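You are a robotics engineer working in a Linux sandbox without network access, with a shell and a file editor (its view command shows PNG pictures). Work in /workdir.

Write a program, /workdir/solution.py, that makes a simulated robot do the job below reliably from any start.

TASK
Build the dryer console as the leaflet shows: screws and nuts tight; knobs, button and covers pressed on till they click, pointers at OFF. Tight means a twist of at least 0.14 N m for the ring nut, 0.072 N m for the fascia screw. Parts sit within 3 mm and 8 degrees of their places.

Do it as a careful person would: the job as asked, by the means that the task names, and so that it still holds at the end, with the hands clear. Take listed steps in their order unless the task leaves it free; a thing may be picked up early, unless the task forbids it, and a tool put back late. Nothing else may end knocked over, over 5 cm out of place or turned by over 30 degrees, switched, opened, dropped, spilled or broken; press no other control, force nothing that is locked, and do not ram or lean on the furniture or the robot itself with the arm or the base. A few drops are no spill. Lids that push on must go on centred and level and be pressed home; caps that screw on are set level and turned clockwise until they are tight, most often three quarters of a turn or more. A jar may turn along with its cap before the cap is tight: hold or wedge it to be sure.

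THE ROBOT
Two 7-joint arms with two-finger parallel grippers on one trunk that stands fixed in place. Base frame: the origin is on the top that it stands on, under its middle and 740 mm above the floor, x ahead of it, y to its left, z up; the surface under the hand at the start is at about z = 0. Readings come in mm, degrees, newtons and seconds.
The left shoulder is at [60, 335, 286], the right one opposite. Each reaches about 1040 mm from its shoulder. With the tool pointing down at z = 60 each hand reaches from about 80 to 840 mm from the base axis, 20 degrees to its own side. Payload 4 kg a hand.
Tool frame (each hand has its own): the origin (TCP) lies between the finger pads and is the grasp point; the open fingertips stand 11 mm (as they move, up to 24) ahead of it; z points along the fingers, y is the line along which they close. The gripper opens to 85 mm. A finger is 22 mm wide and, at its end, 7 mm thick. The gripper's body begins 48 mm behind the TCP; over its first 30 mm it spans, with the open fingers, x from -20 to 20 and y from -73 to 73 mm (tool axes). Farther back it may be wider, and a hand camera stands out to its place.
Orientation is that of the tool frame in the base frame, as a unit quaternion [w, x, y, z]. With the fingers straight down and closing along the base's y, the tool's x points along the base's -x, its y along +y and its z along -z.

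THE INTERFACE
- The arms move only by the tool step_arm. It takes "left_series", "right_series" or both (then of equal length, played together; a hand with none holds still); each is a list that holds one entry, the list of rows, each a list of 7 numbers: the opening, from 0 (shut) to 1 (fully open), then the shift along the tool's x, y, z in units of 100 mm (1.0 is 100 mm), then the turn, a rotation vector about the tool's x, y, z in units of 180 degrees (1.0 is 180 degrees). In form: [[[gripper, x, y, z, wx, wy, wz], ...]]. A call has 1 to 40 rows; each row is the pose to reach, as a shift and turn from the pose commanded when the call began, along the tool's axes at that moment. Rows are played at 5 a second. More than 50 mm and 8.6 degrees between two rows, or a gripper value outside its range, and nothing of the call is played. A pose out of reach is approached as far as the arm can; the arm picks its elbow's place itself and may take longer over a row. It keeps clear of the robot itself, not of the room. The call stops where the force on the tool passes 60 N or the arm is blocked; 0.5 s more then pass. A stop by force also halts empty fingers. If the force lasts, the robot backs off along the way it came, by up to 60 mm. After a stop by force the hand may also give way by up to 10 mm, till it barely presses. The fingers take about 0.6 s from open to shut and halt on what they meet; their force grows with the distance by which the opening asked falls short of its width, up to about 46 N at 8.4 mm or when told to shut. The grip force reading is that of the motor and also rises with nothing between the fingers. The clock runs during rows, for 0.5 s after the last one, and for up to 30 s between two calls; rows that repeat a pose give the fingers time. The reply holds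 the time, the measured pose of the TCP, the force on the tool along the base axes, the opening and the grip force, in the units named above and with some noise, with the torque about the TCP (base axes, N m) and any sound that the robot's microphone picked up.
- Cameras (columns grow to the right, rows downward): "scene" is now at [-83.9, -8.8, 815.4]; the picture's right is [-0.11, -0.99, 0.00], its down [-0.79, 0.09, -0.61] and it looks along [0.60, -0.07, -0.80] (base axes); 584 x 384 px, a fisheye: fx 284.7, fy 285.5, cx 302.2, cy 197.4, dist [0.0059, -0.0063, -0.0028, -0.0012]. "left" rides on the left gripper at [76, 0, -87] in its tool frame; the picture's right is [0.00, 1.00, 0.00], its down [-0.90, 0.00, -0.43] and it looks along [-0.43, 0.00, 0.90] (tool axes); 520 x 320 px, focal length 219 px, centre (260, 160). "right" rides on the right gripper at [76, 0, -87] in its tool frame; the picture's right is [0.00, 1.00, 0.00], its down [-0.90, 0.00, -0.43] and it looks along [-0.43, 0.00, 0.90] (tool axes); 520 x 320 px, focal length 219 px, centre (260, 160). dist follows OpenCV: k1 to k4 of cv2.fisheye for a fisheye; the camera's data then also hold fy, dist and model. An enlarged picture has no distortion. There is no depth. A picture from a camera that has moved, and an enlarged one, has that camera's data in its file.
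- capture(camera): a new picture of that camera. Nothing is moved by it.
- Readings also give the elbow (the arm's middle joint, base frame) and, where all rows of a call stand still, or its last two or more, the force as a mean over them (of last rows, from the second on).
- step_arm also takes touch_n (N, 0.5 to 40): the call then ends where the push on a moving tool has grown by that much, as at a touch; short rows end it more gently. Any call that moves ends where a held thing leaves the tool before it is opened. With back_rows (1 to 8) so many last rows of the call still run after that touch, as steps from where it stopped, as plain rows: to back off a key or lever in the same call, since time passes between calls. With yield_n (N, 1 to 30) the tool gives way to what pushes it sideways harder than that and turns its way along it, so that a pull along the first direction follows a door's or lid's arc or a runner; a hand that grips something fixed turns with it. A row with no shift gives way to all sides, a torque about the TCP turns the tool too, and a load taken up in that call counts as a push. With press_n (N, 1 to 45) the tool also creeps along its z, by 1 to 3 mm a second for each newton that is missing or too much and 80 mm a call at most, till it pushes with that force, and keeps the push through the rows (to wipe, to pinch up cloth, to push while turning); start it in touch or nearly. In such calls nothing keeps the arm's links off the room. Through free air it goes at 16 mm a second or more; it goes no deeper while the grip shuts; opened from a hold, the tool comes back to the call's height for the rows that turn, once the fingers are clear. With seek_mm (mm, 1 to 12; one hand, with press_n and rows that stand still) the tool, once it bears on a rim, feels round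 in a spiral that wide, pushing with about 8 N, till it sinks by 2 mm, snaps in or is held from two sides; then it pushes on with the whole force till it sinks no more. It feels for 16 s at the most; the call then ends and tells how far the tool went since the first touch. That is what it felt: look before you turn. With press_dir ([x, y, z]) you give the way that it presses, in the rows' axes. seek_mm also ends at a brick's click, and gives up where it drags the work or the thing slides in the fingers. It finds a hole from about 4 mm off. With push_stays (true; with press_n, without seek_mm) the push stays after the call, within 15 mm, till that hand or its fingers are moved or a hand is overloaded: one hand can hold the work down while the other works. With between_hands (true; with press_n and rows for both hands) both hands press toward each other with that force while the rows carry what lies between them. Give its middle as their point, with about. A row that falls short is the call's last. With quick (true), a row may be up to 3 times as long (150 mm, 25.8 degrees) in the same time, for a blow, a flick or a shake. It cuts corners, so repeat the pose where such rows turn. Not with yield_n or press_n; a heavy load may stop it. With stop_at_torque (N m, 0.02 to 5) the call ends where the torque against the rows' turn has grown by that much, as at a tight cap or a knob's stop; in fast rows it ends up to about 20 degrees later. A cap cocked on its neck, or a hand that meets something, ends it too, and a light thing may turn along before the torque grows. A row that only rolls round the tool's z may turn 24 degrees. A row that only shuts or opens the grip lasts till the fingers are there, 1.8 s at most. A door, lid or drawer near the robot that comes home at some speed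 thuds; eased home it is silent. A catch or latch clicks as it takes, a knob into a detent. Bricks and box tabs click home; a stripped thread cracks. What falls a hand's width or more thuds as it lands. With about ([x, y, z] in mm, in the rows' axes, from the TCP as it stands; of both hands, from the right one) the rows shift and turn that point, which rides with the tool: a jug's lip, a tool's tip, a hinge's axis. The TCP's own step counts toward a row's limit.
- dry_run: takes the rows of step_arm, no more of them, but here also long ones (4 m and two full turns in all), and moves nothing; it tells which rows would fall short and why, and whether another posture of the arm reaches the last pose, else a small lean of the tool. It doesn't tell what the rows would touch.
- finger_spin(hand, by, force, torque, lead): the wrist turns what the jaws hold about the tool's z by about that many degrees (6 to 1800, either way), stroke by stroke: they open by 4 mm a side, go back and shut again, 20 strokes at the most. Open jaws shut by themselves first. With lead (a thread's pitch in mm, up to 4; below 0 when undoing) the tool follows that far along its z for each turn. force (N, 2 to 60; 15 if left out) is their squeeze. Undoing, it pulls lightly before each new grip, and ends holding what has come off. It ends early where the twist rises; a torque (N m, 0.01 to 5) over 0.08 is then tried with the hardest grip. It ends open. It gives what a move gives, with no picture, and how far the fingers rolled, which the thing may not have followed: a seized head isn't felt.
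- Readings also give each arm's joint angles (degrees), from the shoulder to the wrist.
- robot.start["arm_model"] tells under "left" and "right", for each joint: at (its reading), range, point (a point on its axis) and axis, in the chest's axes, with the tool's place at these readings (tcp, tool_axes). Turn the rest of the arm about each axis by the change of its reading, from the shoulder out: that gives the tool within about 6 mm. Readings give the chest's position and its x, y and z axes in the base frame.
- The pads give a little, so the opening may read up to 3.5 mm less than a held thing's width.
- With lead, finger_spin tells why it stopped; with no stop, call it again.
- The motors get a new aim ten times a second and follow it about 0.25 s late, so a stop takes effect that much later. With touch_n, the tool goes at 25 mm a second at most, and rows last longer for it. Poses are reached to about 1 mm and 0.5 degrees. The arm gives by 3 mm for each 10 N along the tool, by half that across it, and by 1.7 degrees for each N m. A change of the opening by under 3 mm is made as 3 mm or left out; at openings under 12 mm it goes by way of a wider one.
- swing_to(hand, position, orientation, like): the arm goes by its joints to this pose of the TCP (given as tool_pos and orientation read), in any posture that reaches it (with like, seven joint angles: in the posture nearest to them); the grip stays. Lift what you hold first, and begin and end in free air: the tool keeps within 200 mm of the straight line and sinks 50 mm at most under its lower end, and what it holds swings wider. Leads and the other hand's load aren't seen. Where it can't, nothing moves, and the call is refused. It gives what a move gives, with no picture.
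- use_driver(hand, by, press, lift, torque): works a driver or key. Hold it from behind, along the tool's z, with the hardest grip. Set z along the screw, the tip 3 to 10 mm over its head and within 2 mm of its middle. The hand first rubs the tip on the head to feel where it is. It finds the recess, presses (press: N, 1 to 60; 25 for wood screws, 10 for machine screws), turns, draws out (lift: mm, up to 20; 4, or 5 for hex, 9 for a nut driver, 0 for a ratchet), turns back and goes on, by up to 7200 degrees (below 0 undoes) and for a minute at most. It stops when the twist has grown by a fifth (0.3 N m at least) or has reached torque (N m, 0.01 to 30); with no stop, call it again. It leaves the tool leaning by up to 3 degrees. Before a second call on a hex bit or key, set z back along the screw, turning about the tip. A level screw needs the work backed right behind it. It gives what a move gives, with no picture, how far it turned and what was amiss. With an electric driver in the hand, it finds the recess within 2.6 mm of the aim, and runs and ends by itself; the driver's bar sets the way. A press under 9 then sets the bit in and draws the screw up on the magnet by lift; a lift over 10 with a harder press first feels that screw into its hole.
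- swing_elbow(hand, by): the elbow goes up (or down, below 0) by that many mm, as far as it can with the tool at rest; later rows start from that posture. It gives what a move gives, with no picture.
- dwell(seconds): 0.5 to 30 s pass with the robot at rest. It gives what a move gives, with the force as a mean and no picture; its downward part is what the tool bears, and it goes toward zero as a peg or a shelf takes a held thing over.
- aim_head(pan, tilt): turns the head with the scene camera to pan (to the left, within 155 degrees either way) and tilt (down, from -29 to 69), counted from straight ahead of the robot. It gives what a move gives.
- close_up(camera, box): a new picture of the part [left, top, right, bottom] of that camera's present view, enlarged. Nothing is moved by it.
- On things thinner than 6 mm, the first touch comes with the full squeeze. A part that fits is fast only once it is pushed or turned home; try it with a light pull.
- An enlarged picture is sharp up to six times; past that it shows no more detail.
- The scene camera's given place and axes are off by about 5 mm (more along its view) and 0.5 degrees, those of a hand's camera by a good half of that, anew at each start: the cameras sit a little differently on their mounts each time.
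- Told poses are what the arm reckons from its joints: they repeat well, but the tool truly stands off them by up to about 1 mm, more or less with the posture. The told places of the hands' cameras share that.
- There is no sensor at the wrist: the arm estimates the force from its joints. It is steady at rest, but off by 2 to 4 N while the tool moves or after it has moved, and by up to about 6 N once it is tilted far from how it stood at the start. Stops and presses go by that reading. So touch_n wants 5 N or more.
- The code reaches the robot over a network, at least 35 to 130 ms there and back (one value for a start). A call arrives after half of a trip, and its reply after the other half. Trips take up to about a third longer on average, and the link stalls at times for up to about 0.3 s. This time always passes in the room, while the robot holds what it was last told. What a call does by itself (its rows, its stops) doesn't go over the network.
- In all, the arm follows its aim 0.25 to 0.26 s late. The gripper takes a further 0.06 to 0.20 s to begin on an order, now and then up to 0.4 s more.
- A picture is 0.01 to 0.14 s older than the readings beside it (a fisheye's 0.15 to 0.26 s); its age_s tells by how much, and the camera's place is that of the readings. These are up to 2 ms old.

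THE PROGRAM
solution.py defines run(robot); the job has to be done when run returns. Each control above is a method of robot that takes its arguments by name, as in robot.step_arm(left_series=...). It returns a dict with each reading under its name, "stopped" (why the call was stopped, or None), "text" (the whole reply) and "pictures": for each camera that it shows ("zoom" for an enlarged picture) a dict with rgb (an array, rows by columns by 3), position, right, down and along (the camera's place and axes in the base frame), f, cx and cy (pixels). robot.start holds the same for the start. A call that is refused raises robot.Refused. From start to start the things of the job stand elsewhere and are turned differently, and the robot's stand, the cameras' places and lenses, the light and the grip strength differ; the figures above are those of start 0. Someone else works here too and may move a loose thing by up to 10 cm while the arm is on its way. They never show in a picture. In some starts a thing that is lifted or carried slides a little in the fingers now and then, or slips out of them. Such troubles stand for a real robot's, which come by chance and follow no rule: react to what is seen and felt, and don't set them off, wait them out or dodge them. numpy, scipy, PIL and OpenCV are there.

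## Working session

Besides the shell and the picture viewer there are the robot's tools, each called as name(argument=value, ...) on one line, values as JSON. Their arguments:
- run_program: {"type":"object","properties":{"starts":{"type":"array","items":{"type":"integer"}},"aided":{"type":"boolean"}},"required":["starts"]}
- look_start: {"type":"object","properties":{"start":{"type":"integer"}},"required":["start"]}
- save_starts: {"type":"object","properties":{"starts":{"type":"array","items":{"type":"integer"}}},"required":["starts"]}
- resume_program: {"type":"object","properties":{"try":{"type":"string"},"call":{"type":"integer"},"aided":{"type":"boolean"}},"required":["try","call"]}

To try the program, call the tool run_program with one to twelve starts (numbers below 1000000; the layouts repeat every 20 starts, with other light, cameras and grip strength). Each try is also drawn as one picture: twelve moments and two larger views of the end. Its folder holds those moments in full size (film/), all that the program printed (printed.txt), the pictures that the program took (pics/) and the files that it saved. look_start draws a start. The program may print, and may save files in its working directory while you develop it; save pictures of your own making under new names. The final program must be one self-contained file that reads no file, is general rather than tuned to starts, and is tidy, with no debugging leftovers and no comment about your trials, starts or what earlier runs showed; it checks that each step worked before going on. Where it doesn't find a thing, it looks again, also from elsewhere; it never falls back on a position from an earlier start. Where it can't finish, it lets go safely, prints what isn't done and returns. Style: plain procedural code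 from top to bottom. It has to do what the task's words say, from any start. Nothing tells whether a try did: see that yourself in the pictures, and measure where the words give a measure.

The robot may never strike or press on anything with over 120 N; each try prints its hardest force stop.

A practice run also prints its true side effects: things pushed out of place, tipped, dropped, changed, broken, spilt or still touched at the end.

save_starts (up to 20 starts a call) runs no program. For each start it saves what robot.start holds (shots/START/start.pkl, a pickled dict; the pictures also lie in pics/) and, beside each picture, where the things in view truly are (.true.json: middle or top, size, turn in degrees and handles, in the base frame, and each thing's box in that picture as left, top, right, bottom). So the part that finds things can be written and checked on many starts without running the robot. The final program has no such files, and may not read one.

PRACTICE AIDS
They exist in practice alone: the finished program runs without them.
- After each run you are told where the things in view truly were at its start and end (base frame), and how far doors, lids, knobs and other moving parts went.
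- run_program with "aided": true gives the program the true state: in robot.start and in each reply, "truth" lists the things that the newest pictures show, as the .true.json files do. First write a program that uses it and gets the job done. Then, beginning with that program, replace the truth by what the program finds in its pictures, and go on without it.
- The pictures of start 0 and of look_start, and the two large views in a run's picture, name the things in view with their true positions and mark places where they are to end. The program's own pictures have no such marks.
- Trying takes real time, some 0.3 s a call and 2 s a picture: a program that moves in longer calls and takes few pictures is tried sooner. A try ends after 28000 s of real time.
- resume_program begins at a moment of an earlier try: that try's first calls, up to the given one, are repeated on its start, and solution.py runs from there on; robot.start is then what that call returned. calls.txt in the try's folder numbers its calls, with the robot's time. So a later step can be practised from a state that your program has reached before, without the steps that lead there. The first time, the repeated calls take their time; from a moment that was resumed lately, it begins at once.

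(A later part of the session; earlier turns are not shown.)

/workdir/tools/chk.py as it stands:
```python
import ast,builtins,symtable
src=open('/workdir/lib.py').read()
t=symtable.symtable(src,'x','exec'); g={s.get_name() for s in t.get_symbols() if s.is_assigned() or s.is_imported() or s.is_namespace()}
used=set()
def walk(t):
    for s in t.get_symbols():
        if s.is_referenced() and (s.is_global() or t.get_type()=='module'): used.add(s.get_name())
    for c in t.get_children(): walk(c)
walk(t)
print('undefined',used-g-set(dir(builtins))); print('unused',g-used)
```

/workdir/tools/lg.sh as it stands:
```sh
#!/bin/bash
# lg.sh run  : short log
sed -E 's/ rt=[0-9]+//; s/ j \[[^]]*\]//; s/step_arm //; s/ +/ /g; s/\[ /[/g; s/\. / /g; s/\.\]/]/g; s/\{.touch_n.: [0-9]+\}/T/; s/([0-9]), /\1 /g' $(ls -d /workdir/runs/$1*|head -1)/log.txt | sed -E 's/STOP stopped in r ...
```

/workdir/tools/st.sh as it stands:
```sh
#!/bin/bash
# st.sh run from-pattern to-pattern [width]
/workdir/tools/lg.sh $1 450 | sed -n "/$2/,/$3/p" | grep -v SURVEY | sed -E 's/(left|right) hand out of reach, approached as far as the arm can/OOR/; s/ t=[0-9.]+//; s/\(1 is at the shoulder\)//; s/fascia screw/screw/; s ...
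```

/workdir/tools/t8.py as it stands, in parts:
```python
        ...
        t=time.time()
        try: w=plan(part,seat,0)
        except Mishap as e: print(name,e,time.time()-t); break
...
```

```bash
cd /workdir && grep -n "^def " src/f_world.py src/h_handle.py src/g_travel.py | cut -d: -f3 | cut -d'(' -f1 | tr '\n' ' '; echo; sed -i 's/        try: w=plan(part,seat,0)/        w=plan(part,seat,0)/; s/        except Mishap as e: print(sys.argv\[1\],name,e,time.time()-t); break/        if w is None: print(sys.argv[1],name,"NO GRIP",round(time.time()-t,1)); break/' tools/t9.py; ./build.sh z_dev.py; python3 tools/chk.py; for r in 029_start12 029_start15 029_start17 029_start13 029_start19 029_start6 027_start4; do python3 tools/t9.py $r screw; done
```

```text
def things def add_to_housing def lies_on def on_console def level_at def clearance def middle_of def remember def forget def set_fixture def levelled def settled def note_fixture def note_parts def note_strays def promise def note_screws def lying def manners def lowest def grips def squared def choices def room_at def rate def plan def approach def drag_clear def feel_down def take def line_up def wiggle def lower def ease_off def stand_screw def release def put_back def bring def is_on def hand_over def run_down def tighten def press def holding def at_least def room_beside_leaflet def arrived def is_near def stand_up def travel def overview def survey def viewpoint_for def find def look def see_housing def see_part def lose def see_held def see_both def see_pushed_back def see_fascia_offset 
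undefined set()
unused {'run', 'ANYHOW'}
029_start12 fascia screw NO GRIP 1.1
029_start12  screw l 21 -8 | 311 130 26 96 -> 212 28 | tilt 68 slack 35 room 20 0.0s
029_start12 ng nut r 33 0 | 513 -82 63 235 -> -82 38 | tilt 0 slack 44 room 5 0.3s
029_start12 l knob r 44 0 | 513 -82 74 265 -> -155 40 | tilt 0 slack 47 room 12 0.3s
029_start15  screw r 21 -8 | 483 188 26 210 -> -212 28 | tilt 68 slack 23 room 17 0.0s
029_start15  screw r 21 0 | 293 113 25 282 -> 150 40 | tilt 0 slack 50 room 20 0.1s
029_start15  screw l 21 -8 | 480 -38 64 87 -> 212 28 | tilt 68 slack 32 room 5 0.0s
029_start15 ng nut r 33 0 | 480 -30 63 222 -> -155 38 | tilt 0 slack 26 room 5 0.3s
029_start15 l knob r 44 0 | 480 -30 74 252 -> -82 40 | tilt 0 slack 29 room 12 0.3s
029_start17  screw r 21 -8 | 349 205 26 348 -> -212 28 | tilt 68 slack 36 room 20 0.0s
029_start17  screw l 21 -8 | 447 228 26 342 -> 212 28 | tilt 68 slack 34 room 3 0.0s
029_start17 ng nut r 33 0 | 467 -34 63 226 -> -155 38 | tilt 0 slack 28 room 5 0.3s
029_start17 ng nut r 33 0 | 467 -34 63 226 -> -82 38 | tilt 0 slack 29 room 5 0.3s
029_start17 l knob r 44 0 | 467 -34 74 256 -> -155 40 | tilt 0 slack 29 room 12 0.3s
029_start13 switch r 46 12 | 717 -649 42 182 -> -9 5 | tilt 12 slack 26 room 7 0.1s
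029_start13  screw r 21 -8 | 269 -6 26 138 -> -212 28 | tilt 68 slack 35 room 14 0.0s
029_start13  screw l 21 -8 | 329 19 26 222 -> 212 28 | tilt 68 slack 28 room 20 0.0s
029_start13 ng nut r 33 0 | 533 -112 63 223 -> -9 38 | tilt 0 slack 41 room 5 0.3s
029_start19  screw r 21 -8 | 409 202 30 138 -> -212 28 | tilt 68 slack 32 room 5 0.0s
029_start19  screw l 15 -8 | 452 240 30 150 -> 212 28 | tilt 68 slack 36 room 4 0.0s
029_start19 ng nut r 33 0 | 454 18 63 233 -> -155 38 | tilt 0 slack 33 room 5 0.3s
029_start19 l knob r 44 0 | 454 18 74 263 -> -155 40 | tilt 0 slack 34 room 12 0.3s
029_start6  screw r 21 -8 | 413 -30 26 276 -> -212 28 | tilt 68 slack 36 room 9 0.0s
029_start6  screw l 26 0 | 266 -24 25 117 -> 146 40 | tilt 0 slack 40 room 3 0.3s
029_start6  screw l 21 -8 | 498 -128 64 92 -> 212 28 | tilt 68 slack 32 room 5 0.0s
029_start6 ng nut r 33 0 | 497 -116 63 227 -> -155 38 | tilt 0 slack 37 room 5 0.3s
027_start4  screw r 21 -8 | 469 105 30 300 -> -212 28 | tilt 68 slack 36 room 17 0.0s
027_start4  screw r 26 0 | 286 -13 25 219 -> 146 40 | tilt 0 slack 42 room 4 0.3s
027_start4  screw l 21 -8 | 489 -133 64 80 -> 212 28 | tilt 68 slack 27 room 5 0.0s
027_start4 ng nut r 33 0 | 491 -122 63 215 -> -82 38 | tilt 0 slack 25 room 5 0.3s
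```

run_program(starts=[32,33,35,37])

```text
start 32: the program ran to its end; ended at 2311 s after 3550 calls; force stops 0; side effects: teal towel was pushed out of place; picture: runs/033_start32/film.png
truly, at the start (base frame, mm): console housing middle [536.0, -218.0, 17.0], turned 100.0 degrees; timer switch middle [653.0, -593.0, 32.0], turned 96.0 degrees; heat switch middle [581.0, -601.0, 32.0], turned 96.0 degrees; signal switch middle [724.0, -585.0, 32.0], turned 96.0 degrees; buzzer middle [718.0, -500.0, 17.0], turned 96.0 degrees; time display middle [643.0, -509.0, 21.0], turned 96.0 degrees; start switch middle [575.0, -517.0, 26.0], turned 96.0 degrees; console fascia middle [671.0, -200.0, 19.0], turned 98.0 degrees; ring nut middle [656.0, 154.0, 8.0], turned 99.0 degrees; control knob middle [665.0, 98.0, 17.0], turned 99.0 degrees; ring nut middle [591.0, 143.0, 8.0], turned 99.0 degrees; control knob middle [600.0, 87.0, 17.0], turned 99.0 degrees; ring nut middle [526.0, 133.0, 8.0], turned 99.0 degrees; control knob middle [535.0, 76.0, 17.0], turned 99.0 degrees; start button middle [435.0, 55.0, 11.0], turned 147.0 degrees; fascia screw middle [308.0, 142.0, 4.0], turned 145.0 degrees
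truly, at the end (base frame, mm): console housing middle [488.0, 103.0, 17.0], turned 98.0 degrees; timer switch middle [506.0, -51.0, 33.0], turned 98.0 degrees; heat switch middle [496.0, 22.0, 33.0], turned 98.0 degrees; signal switch middle [486.0, 94.0, 33.0], turned 98.0 degrees; time display middle [470.0, 210.0, 22.0], turned 98.0 degrees; start switch middle [466.0, 270.0, 27.0], turned 98.0 degrees; console fascia middle [488.0, 104.0, 36.0], turned 98.0 degrees; control knob middle [640.0, 343.0, 17.0], turned 79.0 degrees; ring nut middle [585.0, 410.0, 8.0], turned 79.0 degrees; control knob middle [575.0, 356.0, 17.0], turned 79.0 degrees; ring nut middle [520.0, 423.0, 8.0], turned 79.0 degrees; control knob middle [510.0, 369.0, 17.0], turned 79.0 degrees; start button middle [408.0, 381.0, 11.0], turned 125.0 degrees; fascia screw middle [516.0, -107.0, 35.0], turned -128.0 degrees; end cover middle [496.0, -608.0, 15.0], turned 96.0 degrees; end cover middle [453.0, -477.0, 13.0], turned 25.0 degrees
fascia screw: the fingers came down on something; trying again
fascia screw: the fingers didn't close on it; trying again
fascia screw: it isn't where it was; trying again
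fascia screw: it isn't where it was; trying again
fascia screw: the fingers didn't close on it; trying again
fascia screw: it isn't where it was; trying again
fascia screw: it isn't where it was; trying again
fascia screw: it isn't where it was; trying again
fascia screw: it isn't where it was; trying again
fascia screw: it slipped from the fingers; trying again
fascia screw: the fingers came down on something; trying again
fascia screw: the fingers came down on something; trying again
fascia screw: it isn't where it was; trying again
fascia screw: it isn't where it was; trying again
fascia screw: no grip on it is free; trying again
fascia screw: it isn't where it was; trying again
Stopped: the fascia screw can't be fitted. Not done: fascia screw, ring nut, ring nut, ring nut, start button, control knob, control knob, control knob, end cover, end cover.

start 33: the program ran to its end; ended at 1074 s after 513 calls; force stops 0; side effects: none; picture: runs/033_start33/film.png
truly, at the start (base frame, mm): console housing middle [530.0, -250.0, 17.0], turned 88.0 degrees; timer switch middle [645.0, -651.0, 32.0], turned 92.0 degrees; heat switch middle [573.0, -653.0, 32.0], turned 92.0 degrees; signal switch middle [717.0, -649.0, 32.0], turned 92.0 degrees; buzzer middle [717.0, -564.0, 17.0], turned 92.0 degrees; time display middle [642.0, -566.0, 21.0], turned 92.0 degrees; start switch middle [574.0, -568.0, 26.0], turned 92.0 degrees; console fascia middle [665.0, -247.0, 19.0], turned 86.0 degrees; ring nut middle [671.0, 100.0, 8.0], turned 92.0 degrees; control knob middle [673.0, 43.0, 17.0], turned 92.0 degrees; ring nut middle [605.0, 98.0, 8.0], turned 92.0 degrees; control knob middle [607.0, 41.0, 17.0], turned 92.0 degrees; ring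 nut middle [539.0, 96.0, 8.0], turned 92.0 degrees; control knob middle [541.0, 39.0, 17.0], turned 92.0 degrees; start button middle [465.0, 109.0, 11.0], turned -112.0 degrees; end cover middle [487.0, -653.0, 15.0], turned 92.0 degrees
truly, at the end (base frame, mm): console housing middle [526.0, -250.0, 17.0], turned 88.0 degrees; time display middle [527.0, -141.0, 22.0], turned 88.0 degrees; console fascia middle [525.0, -250.0, 36.0], turned 88.0 degrees; ring nut middle [523.0, -332.0, 42.0], turned 45.0 degrees; control knob middle [519.0, -404.0, 53.0], turned 89.0 degrees; ring nut middle [520.0, -405.0, 42.0], turned 39.0 degrees; control knob middle [526.0, -259.0, 53.0], turned 85.0 degrees; ring nut middle [526.0, -259.0, 42.0], turned 39.0 degrees; control knob middle [523.0, -331.0, 53.0], turned 86.0 degrees; start button middle [533.0, -82.0, 47.0], turned -86.0 degrees; fascia screw middle [535.0, -38.0, 35.0], turned 69.0 degrees; end cover middle [535.0, -38.0, 37.0], turned 88.0 degrees; knob tray middle [546.0, 99.0, 9.0], turned 92.0 degrees; console screwdriver middle [564.0, 158.0, 19.0], turned -178.0 degrees; fascia rest middle [665.0, -247.0, 8.0], turned 86.0 degrees; teal towel middle [361.0, 316.0, 20.0], its own corners [[439.0, 336.0, 3.0], [338.0, 239.0, 4.0], [224.0, 335.0, 3.0], [420.0, 417.0, 5.0]], 31% lying open
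The console is built.

start 35: the program ran to its end; ended at 1238 s after 650 calls; force stops 0; side effects: none; picture: runs/033_start35/film.png
truly, at the start (base frame, mm): console housing middle [474.0, -169.0, 17.0], turned 87.0 degrees; timer switch middle [609.0, -561.0, 32.0], turned 91.0 degrees; heat switch middle [537.0, -562.0, 32.0], turned 91.0 degrees; signal switch middle [681.0, -559.0, 32.0], turned 91.0 degrees; buzzer middle [682.0, -474.0, 17.0], turned 91.0 degrees; time display middle [607.0, -476.0, 21.0], turned 91.0 degrees; start switch middle [538.0, -477.0, 26.0], turned 91.0 degrees; console fascia middle [609.0, -188.0, 19.0], turned 90.0 degrees; ring nut middle [667.0, 179.0, 8.0], turned 87.0 degrees; control knob middle [664.0, 122.0, 17.0], turned 87.0 degrees; ring nut middle [601.0, 182.0, 8.0], turned 87.0 degrees; control knob middle [598.0, 126.0, 17.0], turned 87.0 degrees; ring nut middle [535.0, 186.0, 8.0], turned 87.0 degrees; control knob middle [532.0, 129.0, 17.0], turned 87.0 degrees; start button middle [413.0, 218.0, 11.0], turned 121.0 degrees; fascia screw middle [474.0, 181.0, 8.0], turned -147.0 degrees
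truly, at the end (base frame, mm): console housing middle [471.0, -165.0, 17.0], turned 86.0 degrees; time display middle [475.0, -57.0, 22.0], turned 86.0 degrees; console fascia middle [471.0, -164.0, 36.0], turned 86.0 degrees; ring nut middle [470.0, -174.0, 42.0], turned 74.0 degrees; control knob middle [465.0, -247.0, 53.0], turned 85.0 degrees; ring nut middle [460.0, -319.0, 42.0], turned 28.0 degrees; control knob middle [460.0, -319.0, 53.0], turned 84.0 degrees; ring nut middle [465.0, -246.0, 42.0], turned 28.0 degrees; control knob middle [470.0, -174.0, 53.0], turned 87.0 degrees; start button middle [483.0, 3.0, 47.0], turned 88.0 degrees; fascia screw middle [486.0, 47.0, 35.0], turned -108.0 degrees; end cover middle [486.0, 47.0, 37.0], turned 87.0 degrees; knob tray middle [542.0, 189.0, 9.0], turned 87.0 degrees; console screwdriver middle [565.0, 245.0, 19.0], turned 177.0 degrees; teal towel middle [360.0, 407.0, 20.0], its own corners [[438.0, 426.0, 3.0], [336.0, 331.0, 4.0], [223.0, 428.0, 3.0], [421.0, 508.0, 5.0]], 31% lying open; fascia rest middle [609.0, -188.0, 8.0], turned 90.0 degrees
fascia screw: it isn't where it was; trying again
fascia screw: it isn't where it was; trying again
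The console is built.

start 37: the program ran to its end; ended at 239 s after 166 calls; force stops 0; side effects: none; picture: runs/033_start37/film.png
truly, at the start (base frame, mm): console housing middle [471.0, -171.0, 17.0], turned 91.0 degrees; timer switch middle [592.0, -562.0, 32.0], turned 90.0 degrees; heat switch middle [520.0, -562.0, 32.0], turned 90.0 degrees; signal switch middle [664.0, -562.0, 32.0], turned 90.0 degrees; buzzer middle [667.0, -477.0, 17.0], turned 90.0 degrees; time display middle [592.0, -477.0, 21.0], turned 90.0 degrees; start switch middle [523.0, -477.0, 26.0], turned 90.0 degrees; console fascia middle [681.0, -169.0, 19.0], turned 86.0 degrees; ring nut middle [684.0, 189.0, 8.0], turned 84.0 degrees; control knob middle [678.0, 132.0, 17.0], turned 84.0 degrees; ring nut middle [618.0, 195.0, 8.0], turned 84.0 degrees; control knob middle [613.0, 139.0, 17.0], turned 84.0 degrees; ring nut middle [553.0, 202.0, 8.0], turned 84.0 degrees; control knob middle [547.0, 145.0, 17.0], turned 84.0 degrees; start button middle [483.0, 180.0, 11.0], turned 55.0 degrees; end cover middle [434.0, -559.0, 15.0], turned 90.0 degrees
truly, at the end (base frame, mm): console housing middle [471.0, -171.0, 17.0], turned 91.0 degrees; timer switch middle [472.0, -345.0, 35.0], turned 91.0 degrees; heat switch middle [470.0, -253.0, 33.0], turned 91.0 degrees; signal switch middle [579.0, -368.0, 17.0], turned -29.0 degrees; buzzer middle [667.0, -477.0, 17.0], turned 90.0 degrees; time display middle [592.0, -477.0, 21.0], turned 90.0 degrees; start switch middle [523.0, -477.0, 26.0], turned 90.0 degrees; console fascia middle [681.0, -169.0, 19.0], turned 86.0 degrees; control knob middle [678.0, 132.0, 17.0], turned 84.0 degrees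; control knob middle [613.0, 139.0, 17.0], turned 84.0 degrees; ring nut middle [553.0, 202.0, 8.0], turned 84.0 degrees; control knob middle [547.0, 145.0, 17.0], turned 84.0 degrees; start button middle [483.0, 180.0, 11.0], turned 55.0 degrees; end cover middle [434.0, -559.0, 15.0], turned 90.0 degrees; fascia screw middle [459.0, 223.0, 8.0], turned -15.0 degrees; end cover middle [434.0, -475.0, 15.0], turned 90.0 degrees
heat switch: it slipped from the fingers; trying again
signal switch: it slipped from the fingers; trying again
Stopped: no signal switch is to be seen. Not done: signal switch, buzzer, time display, start switch, fascia, fascia screw, fascia screw, ring nut, ring nut, ring nut, start button, control knob, control knob, control knob, end cover, end cover.
```

```bash
cd /workdir && tools/st.sh 033_start32 "== step 7" "== step 8" 150 | grep -v "run_down\|swing\|post q" | head -75; echo ....; grep -n "housing q" runs/033_start32/log.txt | awk '{print $1,$3,$5,$6,$7,$8}' | sed -n '28,80p' | tr '\n' ';' | cut -c1-2200
```

```text
== step 7 screw call 170
 plan right w 20.7 lean -8 hand [309 130 26 96 8 1] target [-212 0 28 0 0 130] 0.0s
171 travel<travel l 5 [470.0 524.4 240.0] F [1.5 -0.1 1.0] w 85.1 0.1 
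172 travel<approach r 20 [364.4 42.5 115.0] F [-2.9 0.6 -0.1] w 20.3 0.1 
173 travel<approach r 7 [310.4 124.3 70.6] F [-1.7 0.6 -0.7] w 20.3 0.1 
 speck v036 [308 141 4] q=0.73 [307.5 148 1.7 62.7 -56.4 80.2]
 plan right w 20.7 lean -8 hand [309 129 26 96 8 1] target [-212 0 28 0 0 130] 0.0s
175 take r 1 [309.0 129.4 45.8] F [-2.1 -1.1 -0.9] w 20.3 0.0 
176 feel_down<take r 1 T [309.9 130.1 25.4] F [-2.2 0.3 0.8] w 20.3 0.1 TOUCH 
177 take r 1 [310.0 130.1 25.6] F [-1.8 0.9 0.9] w 8.8 38.0 
178 travel<travel r 17 [560.8 -442.1 148.8] F [-1.8 -0.4 0.5] w 8.8 38.9 
182 travel<line_up r 2 [559.6 -440.8 85.6] F [-0.8 0.0 -1.5] w 8.8 38.7 
 fit v037 screw q=0.70 [571.5 -426 62.1 -0.5 -0.6 -130.2] d [-0.3 -0 -0.3 -0 -1.1 -0 ] 
 fit v037 screw q=0.70 [571.4 -426.2 62.5 -0.4 -0.5 -130.2] d [0 -0 -0.8 -0 -1 -0 ] W
 fit v037 housing q=0.72 [534.4 -216.2 -0.9 0.1 0.1 99.9] d [1.9 0.4 -0.9 0.1 -0 0.1] 
184 feel_down<line_up r 1 T [558.9 -438.9 63.5] F [0.1 -0.9 -3.0] w 8.8 38.7 
 fit v038 screw q=0.58 [570.9 -424.6 40.7 -1.1 -0.5 -130.2] d [0.1 0 -0.2 -0 -0.7 -0 ] 
 fit v038 screw q=0.58 [571 -424.5 40.5 -1 -0.5 -130.2] d [0 0 0 -0 -0.7 -0 ] W
 fit v038 housing q=0.74 [535.1 -216.7 -0.3 0.1 0.1 99.8] d [-0.6 -0.5 -0.3 0.1 0 -0.1] 
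 fit v039 fascia q=0.74 [535 -215.7 32.7 0.1 0.1 99.9] d [1 -0.3 0 -0 -0 0.1] 
 fit v039 fascia q=0.74 [535 -215.7 32.7 0.1 0.1 99.9] d [1 -0.3 0 -0 -0 0.1] W
187 lower<stand_screw r 1 [559.7 -439.4 63.7] F [-0.3 -0.5 -1.6] w 8.8 38.7 
188 feel_down<lower r 1 T [559.0 -438.4 56.4] F [-0.7 -0.5 -0.1] w 8.8 38.7 TOUCH 
189 feel_down<lower r 1 T [560.2 -438.6 56.5] F [-1.5 0.6 3.7] w 8.8 38.8 
 fit v040 screw q=0.76 [572.4 -424 34.2 0.6 -0 -130.1] d [0 0.1 0.2 0.2 0.3 0 ] 
191 release r 3 [560.1 -438.7 56.5] F [-0.7 0.8 -1.9] w 16.7 0.0 
192 release r 2 [559.8 -438.2 98.1] F [-1.8 0.1 -1.2] w 16.7 0.0 
 fit v041 housing q=0.75 [535 -216.5 -0.4 -0 -0 99.7] d [0.2 0.4 -0.4 -0 0 -0.1] 
 fit v041 screw q=0.72 [572.5 -423.3 32.7 0 0 -130.3] d [-2.8 -0.1 0.1 -0 -0 -0 ] 
 plan right w 20.7 lean 0 hand [572 -423 64 170 0 -0] target [-212 0 28 0 0 150] 0.3s
194 stand_up<travel r 2 [560.0 -438.3 149.6] F [-0.7 0.0 -1.6] w 16.7 0.2 
198 travel<approach r 3 [571.8 -422.9 109.3] F [-2.8 -0.4 0.2] w 20.9 0.1 
 fit v042 housing q=0.70 [535.9 -217.8 0.7 -0.1 -0.1 99.8] d [-1.4 -0.7 0.7 -0.2 0 0 ] 
 fit v042 screw q=0.62 [573.2 -424.1 33.8 0.2 -0.1 -130.2] d [-0.2 -0.4 -0 0 0 -0 ] 
 fit v042 screw q=0.62 [573.1 -424 33.1 1.6 -0.2 -130.2] d [-0.2 -0.6 -0.7 0.6 1 -0 ] W
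 plan right w 20.7 lean 0 hand [573 -424 65 170 0 0] target [-212 0 28 0 0 150] 0.3s
200 take r 1 [573.6 -424.4 78.3] F [-2.2 0.8 -0.2] w 20.9 0.0 
201 feel_down<take r 1 T [572.7 -424.3 64.9] F [-0.8 0.2 -0.8] w 20.9 0.0 
202 take r 1 [572.5 -424.4 65.3] F [-1.4 -0.7 -0.7] w 8.8 38.6 
203 travel<line_up r 3 [571.2 -427.4 94.0] F [-2.4 1.0 -0.2] w 8.8 39.1 
 fit v043 screw q=0.60 [571.9 -426.9 62.2 1 -0.4 -109.9] d [-0.1 0 -0.2 0 0.6 0 ] 
 fit v043 screw q=0.60 [572 -426.8 62.4 0.9 -0.4 -109.9] d [0 0 -0.4 0 0.6 0 ] W
 fit v043 housing q=0.70 [536.4 -217.5 0.2 -0.2 -0.2 99.6] d [0.3 0.2 0.3 -0.2 0.1 -0.1] 
205 feel_down<line_up r 1 T [571.1 -425.7 74.6] F [-1.2 0.7 -0.6] w 8.8 38.6 
 fit v044 screw q=0.56 [572 -425 42.7 1.1 -0.3 -110.6] d [0.1 -0.1 -0 -0 0.5 -0 ] 
 fit v044 screw q=0.56 [571.9 -425 42.6 1.1 -0.3 -110.6] d [0 -0.1 0.2 -0 0.6 -0 ] W
 fit v044 housing q=0.74 [536.3 -217.6 0.2 -0.2 -0.1 99.7] d [-0.1 0.1 0.3 -0.2 0 0 ] 
 fit v045 fascia q=0.75 [536.1 -216.3 33.2 -0.2 -0.1 99.8] d [1.3 -0.7 -0 -0 0 0.2] 
 fit v045 fascia q=0.75 [536.1 -216.3 33.2 -0.2 -0.1 99.8] d [1.3 -0.7 -0 -0 0 0.2] W
208 lower<stand_screw r 1 [572.8 -425.0 72.1] F [-2.6 1.5 0.5] w 8.8 38.7 
209 feel_down<lower r 1 T [572.6 -425.0 64.7] F [-2.8 0.4 2.0] w 8.8 38.7 TOUCH 
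210 feel_down<lower r 1 T [572.3 -425.4 64.7] F [-2.7 1.0 6.2] w 8.8 38.8 
 fit v046 screw q=0.66 [572.7 -425 32.7 1.1 0.2 -110.7] d [0 -0 -0.5 0.5 0.2 0 ] 
212 ease_off<stand_screw r 1 [570.9 -425.7 63.4] F [-1.0 -1.1 0.0] w 8.8 39.2 
213 stand_screw r 4 [570.8 -427.5 63.5] F [-2.9 -0.1 2.5] w 8.8 39.2 
214 feel_down<stand_screw r 1 T [570.7 -427.2 62.8] F [-2.0 -0.7 4.2] w 8.8 38.9 
215 ease_off<release r 1 [570.7 -427.2 62.8] F [-0.9 -1.0 4.7] w 8.8 39.6 
216 release r 3 [570.6 -427.0 63.3] F [-2.9 -2.1 2.4] w 17.6 0.1 
217 release r 2 [570.6 -426.4 109.2] F [-2.9 -0.5 -1.2] w 17.6 0.1 
 fit v047 housing q=0.72 [536.3 -217.8 -0.2 -0 0 99.5] d [-0.2 0.7 -0.1 0 0 -0.2] 
 fit v047 screw q=0.70 [571.2 -426.6 32.9 -0 -0 -110.5] d [-0.2 -0.1 -0 -0 0 0 ] 
219 travel<hand_over r 3 [570.9 -427.1 101.3] F [-1.5 0.2 0.3] w 17.6 0.1 
 fit v048 housing q=0.70 [537.5 -217.9 0.2 0 0.1 99.1] d [-0.3 0 0.2 0 0 -0.3] 
 fit v048 screw q=0.59 [571.2 -427.1 33.2 -0 0 -110.9] d [0.1 0 -0 0 0 0 ] 
 fit v048 screw q=0.61 [571.2 -426.9 32.3 1.6 -0.8 -110.8] d [0 -0.1 -0.9 1.3 0.8 0 ] W
221 tighten r 1 [571.5 -427.0 77.5] F [-2.5 0.0 -0.9] w 17.6 0.0 
222 feel_down<tighten r 1 T [571.0 -427.1 61.9] F [-1.3 -1.6 0.9] w 17.6 0.0 TOUCH 
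223 tighten r 1 [570.9 -426.9 63.0] F [-1.5 -1.0 0.2] w 17.6 0.0 
232 tighten finger_spin r {'by': 720 'force': 15 'torque': 0.1 'lead': 0.8} [570.8 -426.2 62.4] F [-2.9 1.0 0.1] w 14.4 0.0 STOP the twist at the wris
233 travel<hand_over r 11 [571.4 -427.3 96.9] F [-2.3 -0.9 -0.5] w 18.4 0.1 
 fit v049 housing q=0.70 [536.6 -217 0.2 -0 -0.1 99.5] d [1 -0.4 0.2 -0.1 -0 0.3] 
 fit v049 screw q=0.72 [571.6 -426 27.6 -0.1 -0.1 99.5] d [0.1 -0.1 -0 -0 0 -0 ] 
== step 8 screw call 234
....
250: v042 q=0.70 [ 535.9 -217.8;260: v043 q=0.70 [ 536.4 -217.5;264: v044 q=0.74 [ 536.3 -217.6;277: v047 q=0.72 [ 536.3 -217.8;280: v048 q=0.70 [ 537.5 -217.9;296: v049 q=0.70 [ 536.6 -217.;1208: v464 q=0.79 [ 535.7 -217.2;1219: v465 q=0.73 [ 535.8 -217.1;1224: v466 q=0.70 [ 535.7 -217.3;1711: v695 q=0.87 [ 535.7 -217.;2180: v915 q=0.91 [ 535.5 -216.9;3095: v1344 q=0.87 [ 536.1 -217.5;4068: v1800 q=0.91 [487.9 103.1 0.4;4588: v2046 q=0.77 [488.2 102.9 -0.7;5648: v2548 q=0.72 [487.4 103.9 -0.4;5652: v2549 q=0.57 [488.1 103.6 0.7;
```

```bash
cd /workdir && tools/st.sh 033_start37 "== step 1" "ZZZ" 150 | grep -v "fit " | head -42
```

```text
== step 1 heat switch call 64
 plan right w 45.9 lean 0 hand [522 -562 42 181 0 0] target [-82 0 5 0 0 0] 0.0s
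65 travel<approach r 8 [522.8 -561.8 86.7] F [-0.6 0.8 1.3] w 45.6 0.1 
 plan right w 45.9 lean 0 hand [523 -562 42 180 0 0] target [-82 0 5 0 0 0] 0.0s
67 take r 1 [522.6 -562.0 61.6] F [0.1 -0.2 0.3] w 45.6 0.0 
68 feel_down<take r 1 T [522.0 -562.0 42.4] F [0.1 0.1 -0.2] w 45.6 0.2 
69 take r 1 [522.1 -562.2 42.6] F [-0.1 0.9 1.3] w 33.9 41.9 
70 travel<line_up r 10 [472.1 -253.1 76.0] F [-0.4 1.2 -0.3] w 33.9 41.5 
72 feel_down<line_up r 1 T [472.8 -252.8 65.8] F [-1.3 0.5 -0.1] w 11.7 41.8 STOP the held thing left the tool; the commanded pose is now the measured
73 travel<put_back r 10 [521.6 -562.6 82.2] F [-0.9 0.5 0.6] w 11.7 41.7 
74 feel_down<put_back r 2 T [523.0 -562.4 63.8] F [0.3 0.6 -1.3] w 11.7 41.8 TOUCH 
75 release<put_back r 3 [521.9 -562.3 64.0] F [0.0 0.8 -0.4] w 20.3 0.1 
76 release<put_back r 2 [521.8 -561.8 109.5] F [-1.0 0.2 -1.2] w 20.3 0.0 
!! MISHAP it slipped from the fingers
77 back_off<back_off r 1 [521.9 -562.1 115.3] F [0.0 -0.1 -0.9] w 20.3 0.0 
 plan right w 45.9 lean 0 hand [523 -562 42 180 0 0] target [-82 0 5 0 0 0] 0.0s
78 travel<approach r 1 [522.6 -561.4 86.5] F [-1.2 1.3 0.8] w 46.4 0.0 
 plan right w 45.9 lean 0 hand [521 -562 42 180 0 0] target [-82 0 5 0 0 0] 0.0s
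80 take r 1 [521.6 -562.7 62.1] F [-0.4 -0.8 0.0] w 46.4 0.1 
81 feel_down<take r 1 T [520.2 -561.6 41.4] F [-1.1 1.0 0.6] w 46.4 0.0 
82 take r 1 [520.2 -562.1 41.4] F [-1.3 0.4 0.6] w 33.9 41.8 
83 travel<line_up r 10 [471.5 -252.9 74.8] F [-1.5 -0.4 0.3] w 33.9 41.7 
85 feel_down<line_up r 1 T [471.3 -253.9 54.8] F [-0.1 1.0 -0.1] w 33.9 41.1 
87 lower r 1 [472.7 -253.0 54.7] F [-0.9 0.9 0.6] w 33.9 41.6 
88 feel_down<lower r 1 T [472.1 -253.5 42.3] F [-2.9 -0.4 7.0] w 33.9 41.9 
89 ease_off<release r 1 [472.2 -253.5 42.4] F [-3.2 0.1 4.9] w 33.9 42.3 
90 release r 3 [472.1 -253.4 42.3] F [-0.5 0.0 1.4] w 41.7 0.1 
91 release r 2 [472.9 -253.7 86.6] F [-2.2 0.5 0.6] w 41.7 0.1 
== step 2 signal switch call 92
 plan right w 45.9 lean 0 hand [666 -562 42 181 0 0] target [-9 0 5 0 0 0] 0.0s
93 travel<approach r 11 [665.7 -562.0 85.6] F [-1.3 0.9 0.2] w 45.6 0.0 
 plan right w 45.9 lean 0 hand [667 -562 42 180 0 0] target [-9 0 5 0 0 0] 0.0s
95 take r 1 [667.5 -562.2 61.7] F [-0.6 0.4 0.5] w 45.6 0.1 
96 feel_down<take r 1 T [666.8 -562.1 42.0] F [-0.6 0.2 1.1] w 45.6 0.2 
97 take r 1 [666.9 -562.1 42.4] F [-0.8 0.3 1.1] w 33.9 42.0 
98 travel<line_up r 13 [578.1 -389.8 114.3] F [-1.0 1.6 -0.5] w 0.0 33.6 STOP the held thing left the tool; the commanded pose is now the measured one
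!! MISHAP it slipped from the fingers
99 back_off<back_off r 1 [578.0 -390.0 115.2] F [-1.1 1.1 0.2] w 0.0 34.0 
100 travel<overview r 7 [537.6 -389.4 310.1] F [-1.0 -1.2 0.6] w 84.6 0.1 
106 travel<overview r 4 [520.0 -330.2 309.8] F [-1.4 0.4 0.0] w 84.6 0.0 
112 travel<overview r 8 [590.5 -540.0 249.3] F [-1.3 0.5 1.4] w 84.6 0.1 
118 travel<overview l 8 [339.9 100.2 310.0] F [-1.2 1.1 -0.5] w 84.6 0.1 
```

```bash
cd /workdir && ls && wc -l src/*.py && cat tools/st.sh && cat build.sh
```

```text
__pycache__
build.sh
lib.py
old
pics
runs
shots
solution.py
src
start0
tools
view
  101 src/a_geom.py
  195 src/b_shapes.py
  134 src/c_motion.py
  255 src/d_vision.py
  207 src/e_search.py
  153 src/f_world.py
  185 src/g_travel.py
  347 src/h_handle.py
   74 src/i_job.py
   14 src/t_a.py
  111 src/z_dev.py
 1776 total
#!/bin/bash
# st.sh run from-pattern to-pattern [width]
/workdir/tools/lg.sh $1 450 | sed -n "/$2/,/$3/p" | grep -v SURVEY | sed -E 's/(left|right) hand out of reach, approached as far as the arm can/OOR/; s/ t=[0-9.]+//; s/\(1 is at the shoulder\)//; s/fascia screw/screw/; s/<(bring|install)//; s/STOP stopped in row [0-9]* \([a-z]* hand\):/STOP/' | cut -c1-${4:-150}
#!/bin/bash
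cd /workdir/src; cat [a-r]_*.py > ../lib.py; cat ../lib.py "$@" > ../solution.py; python3 -m py_compile ../solution.py
```

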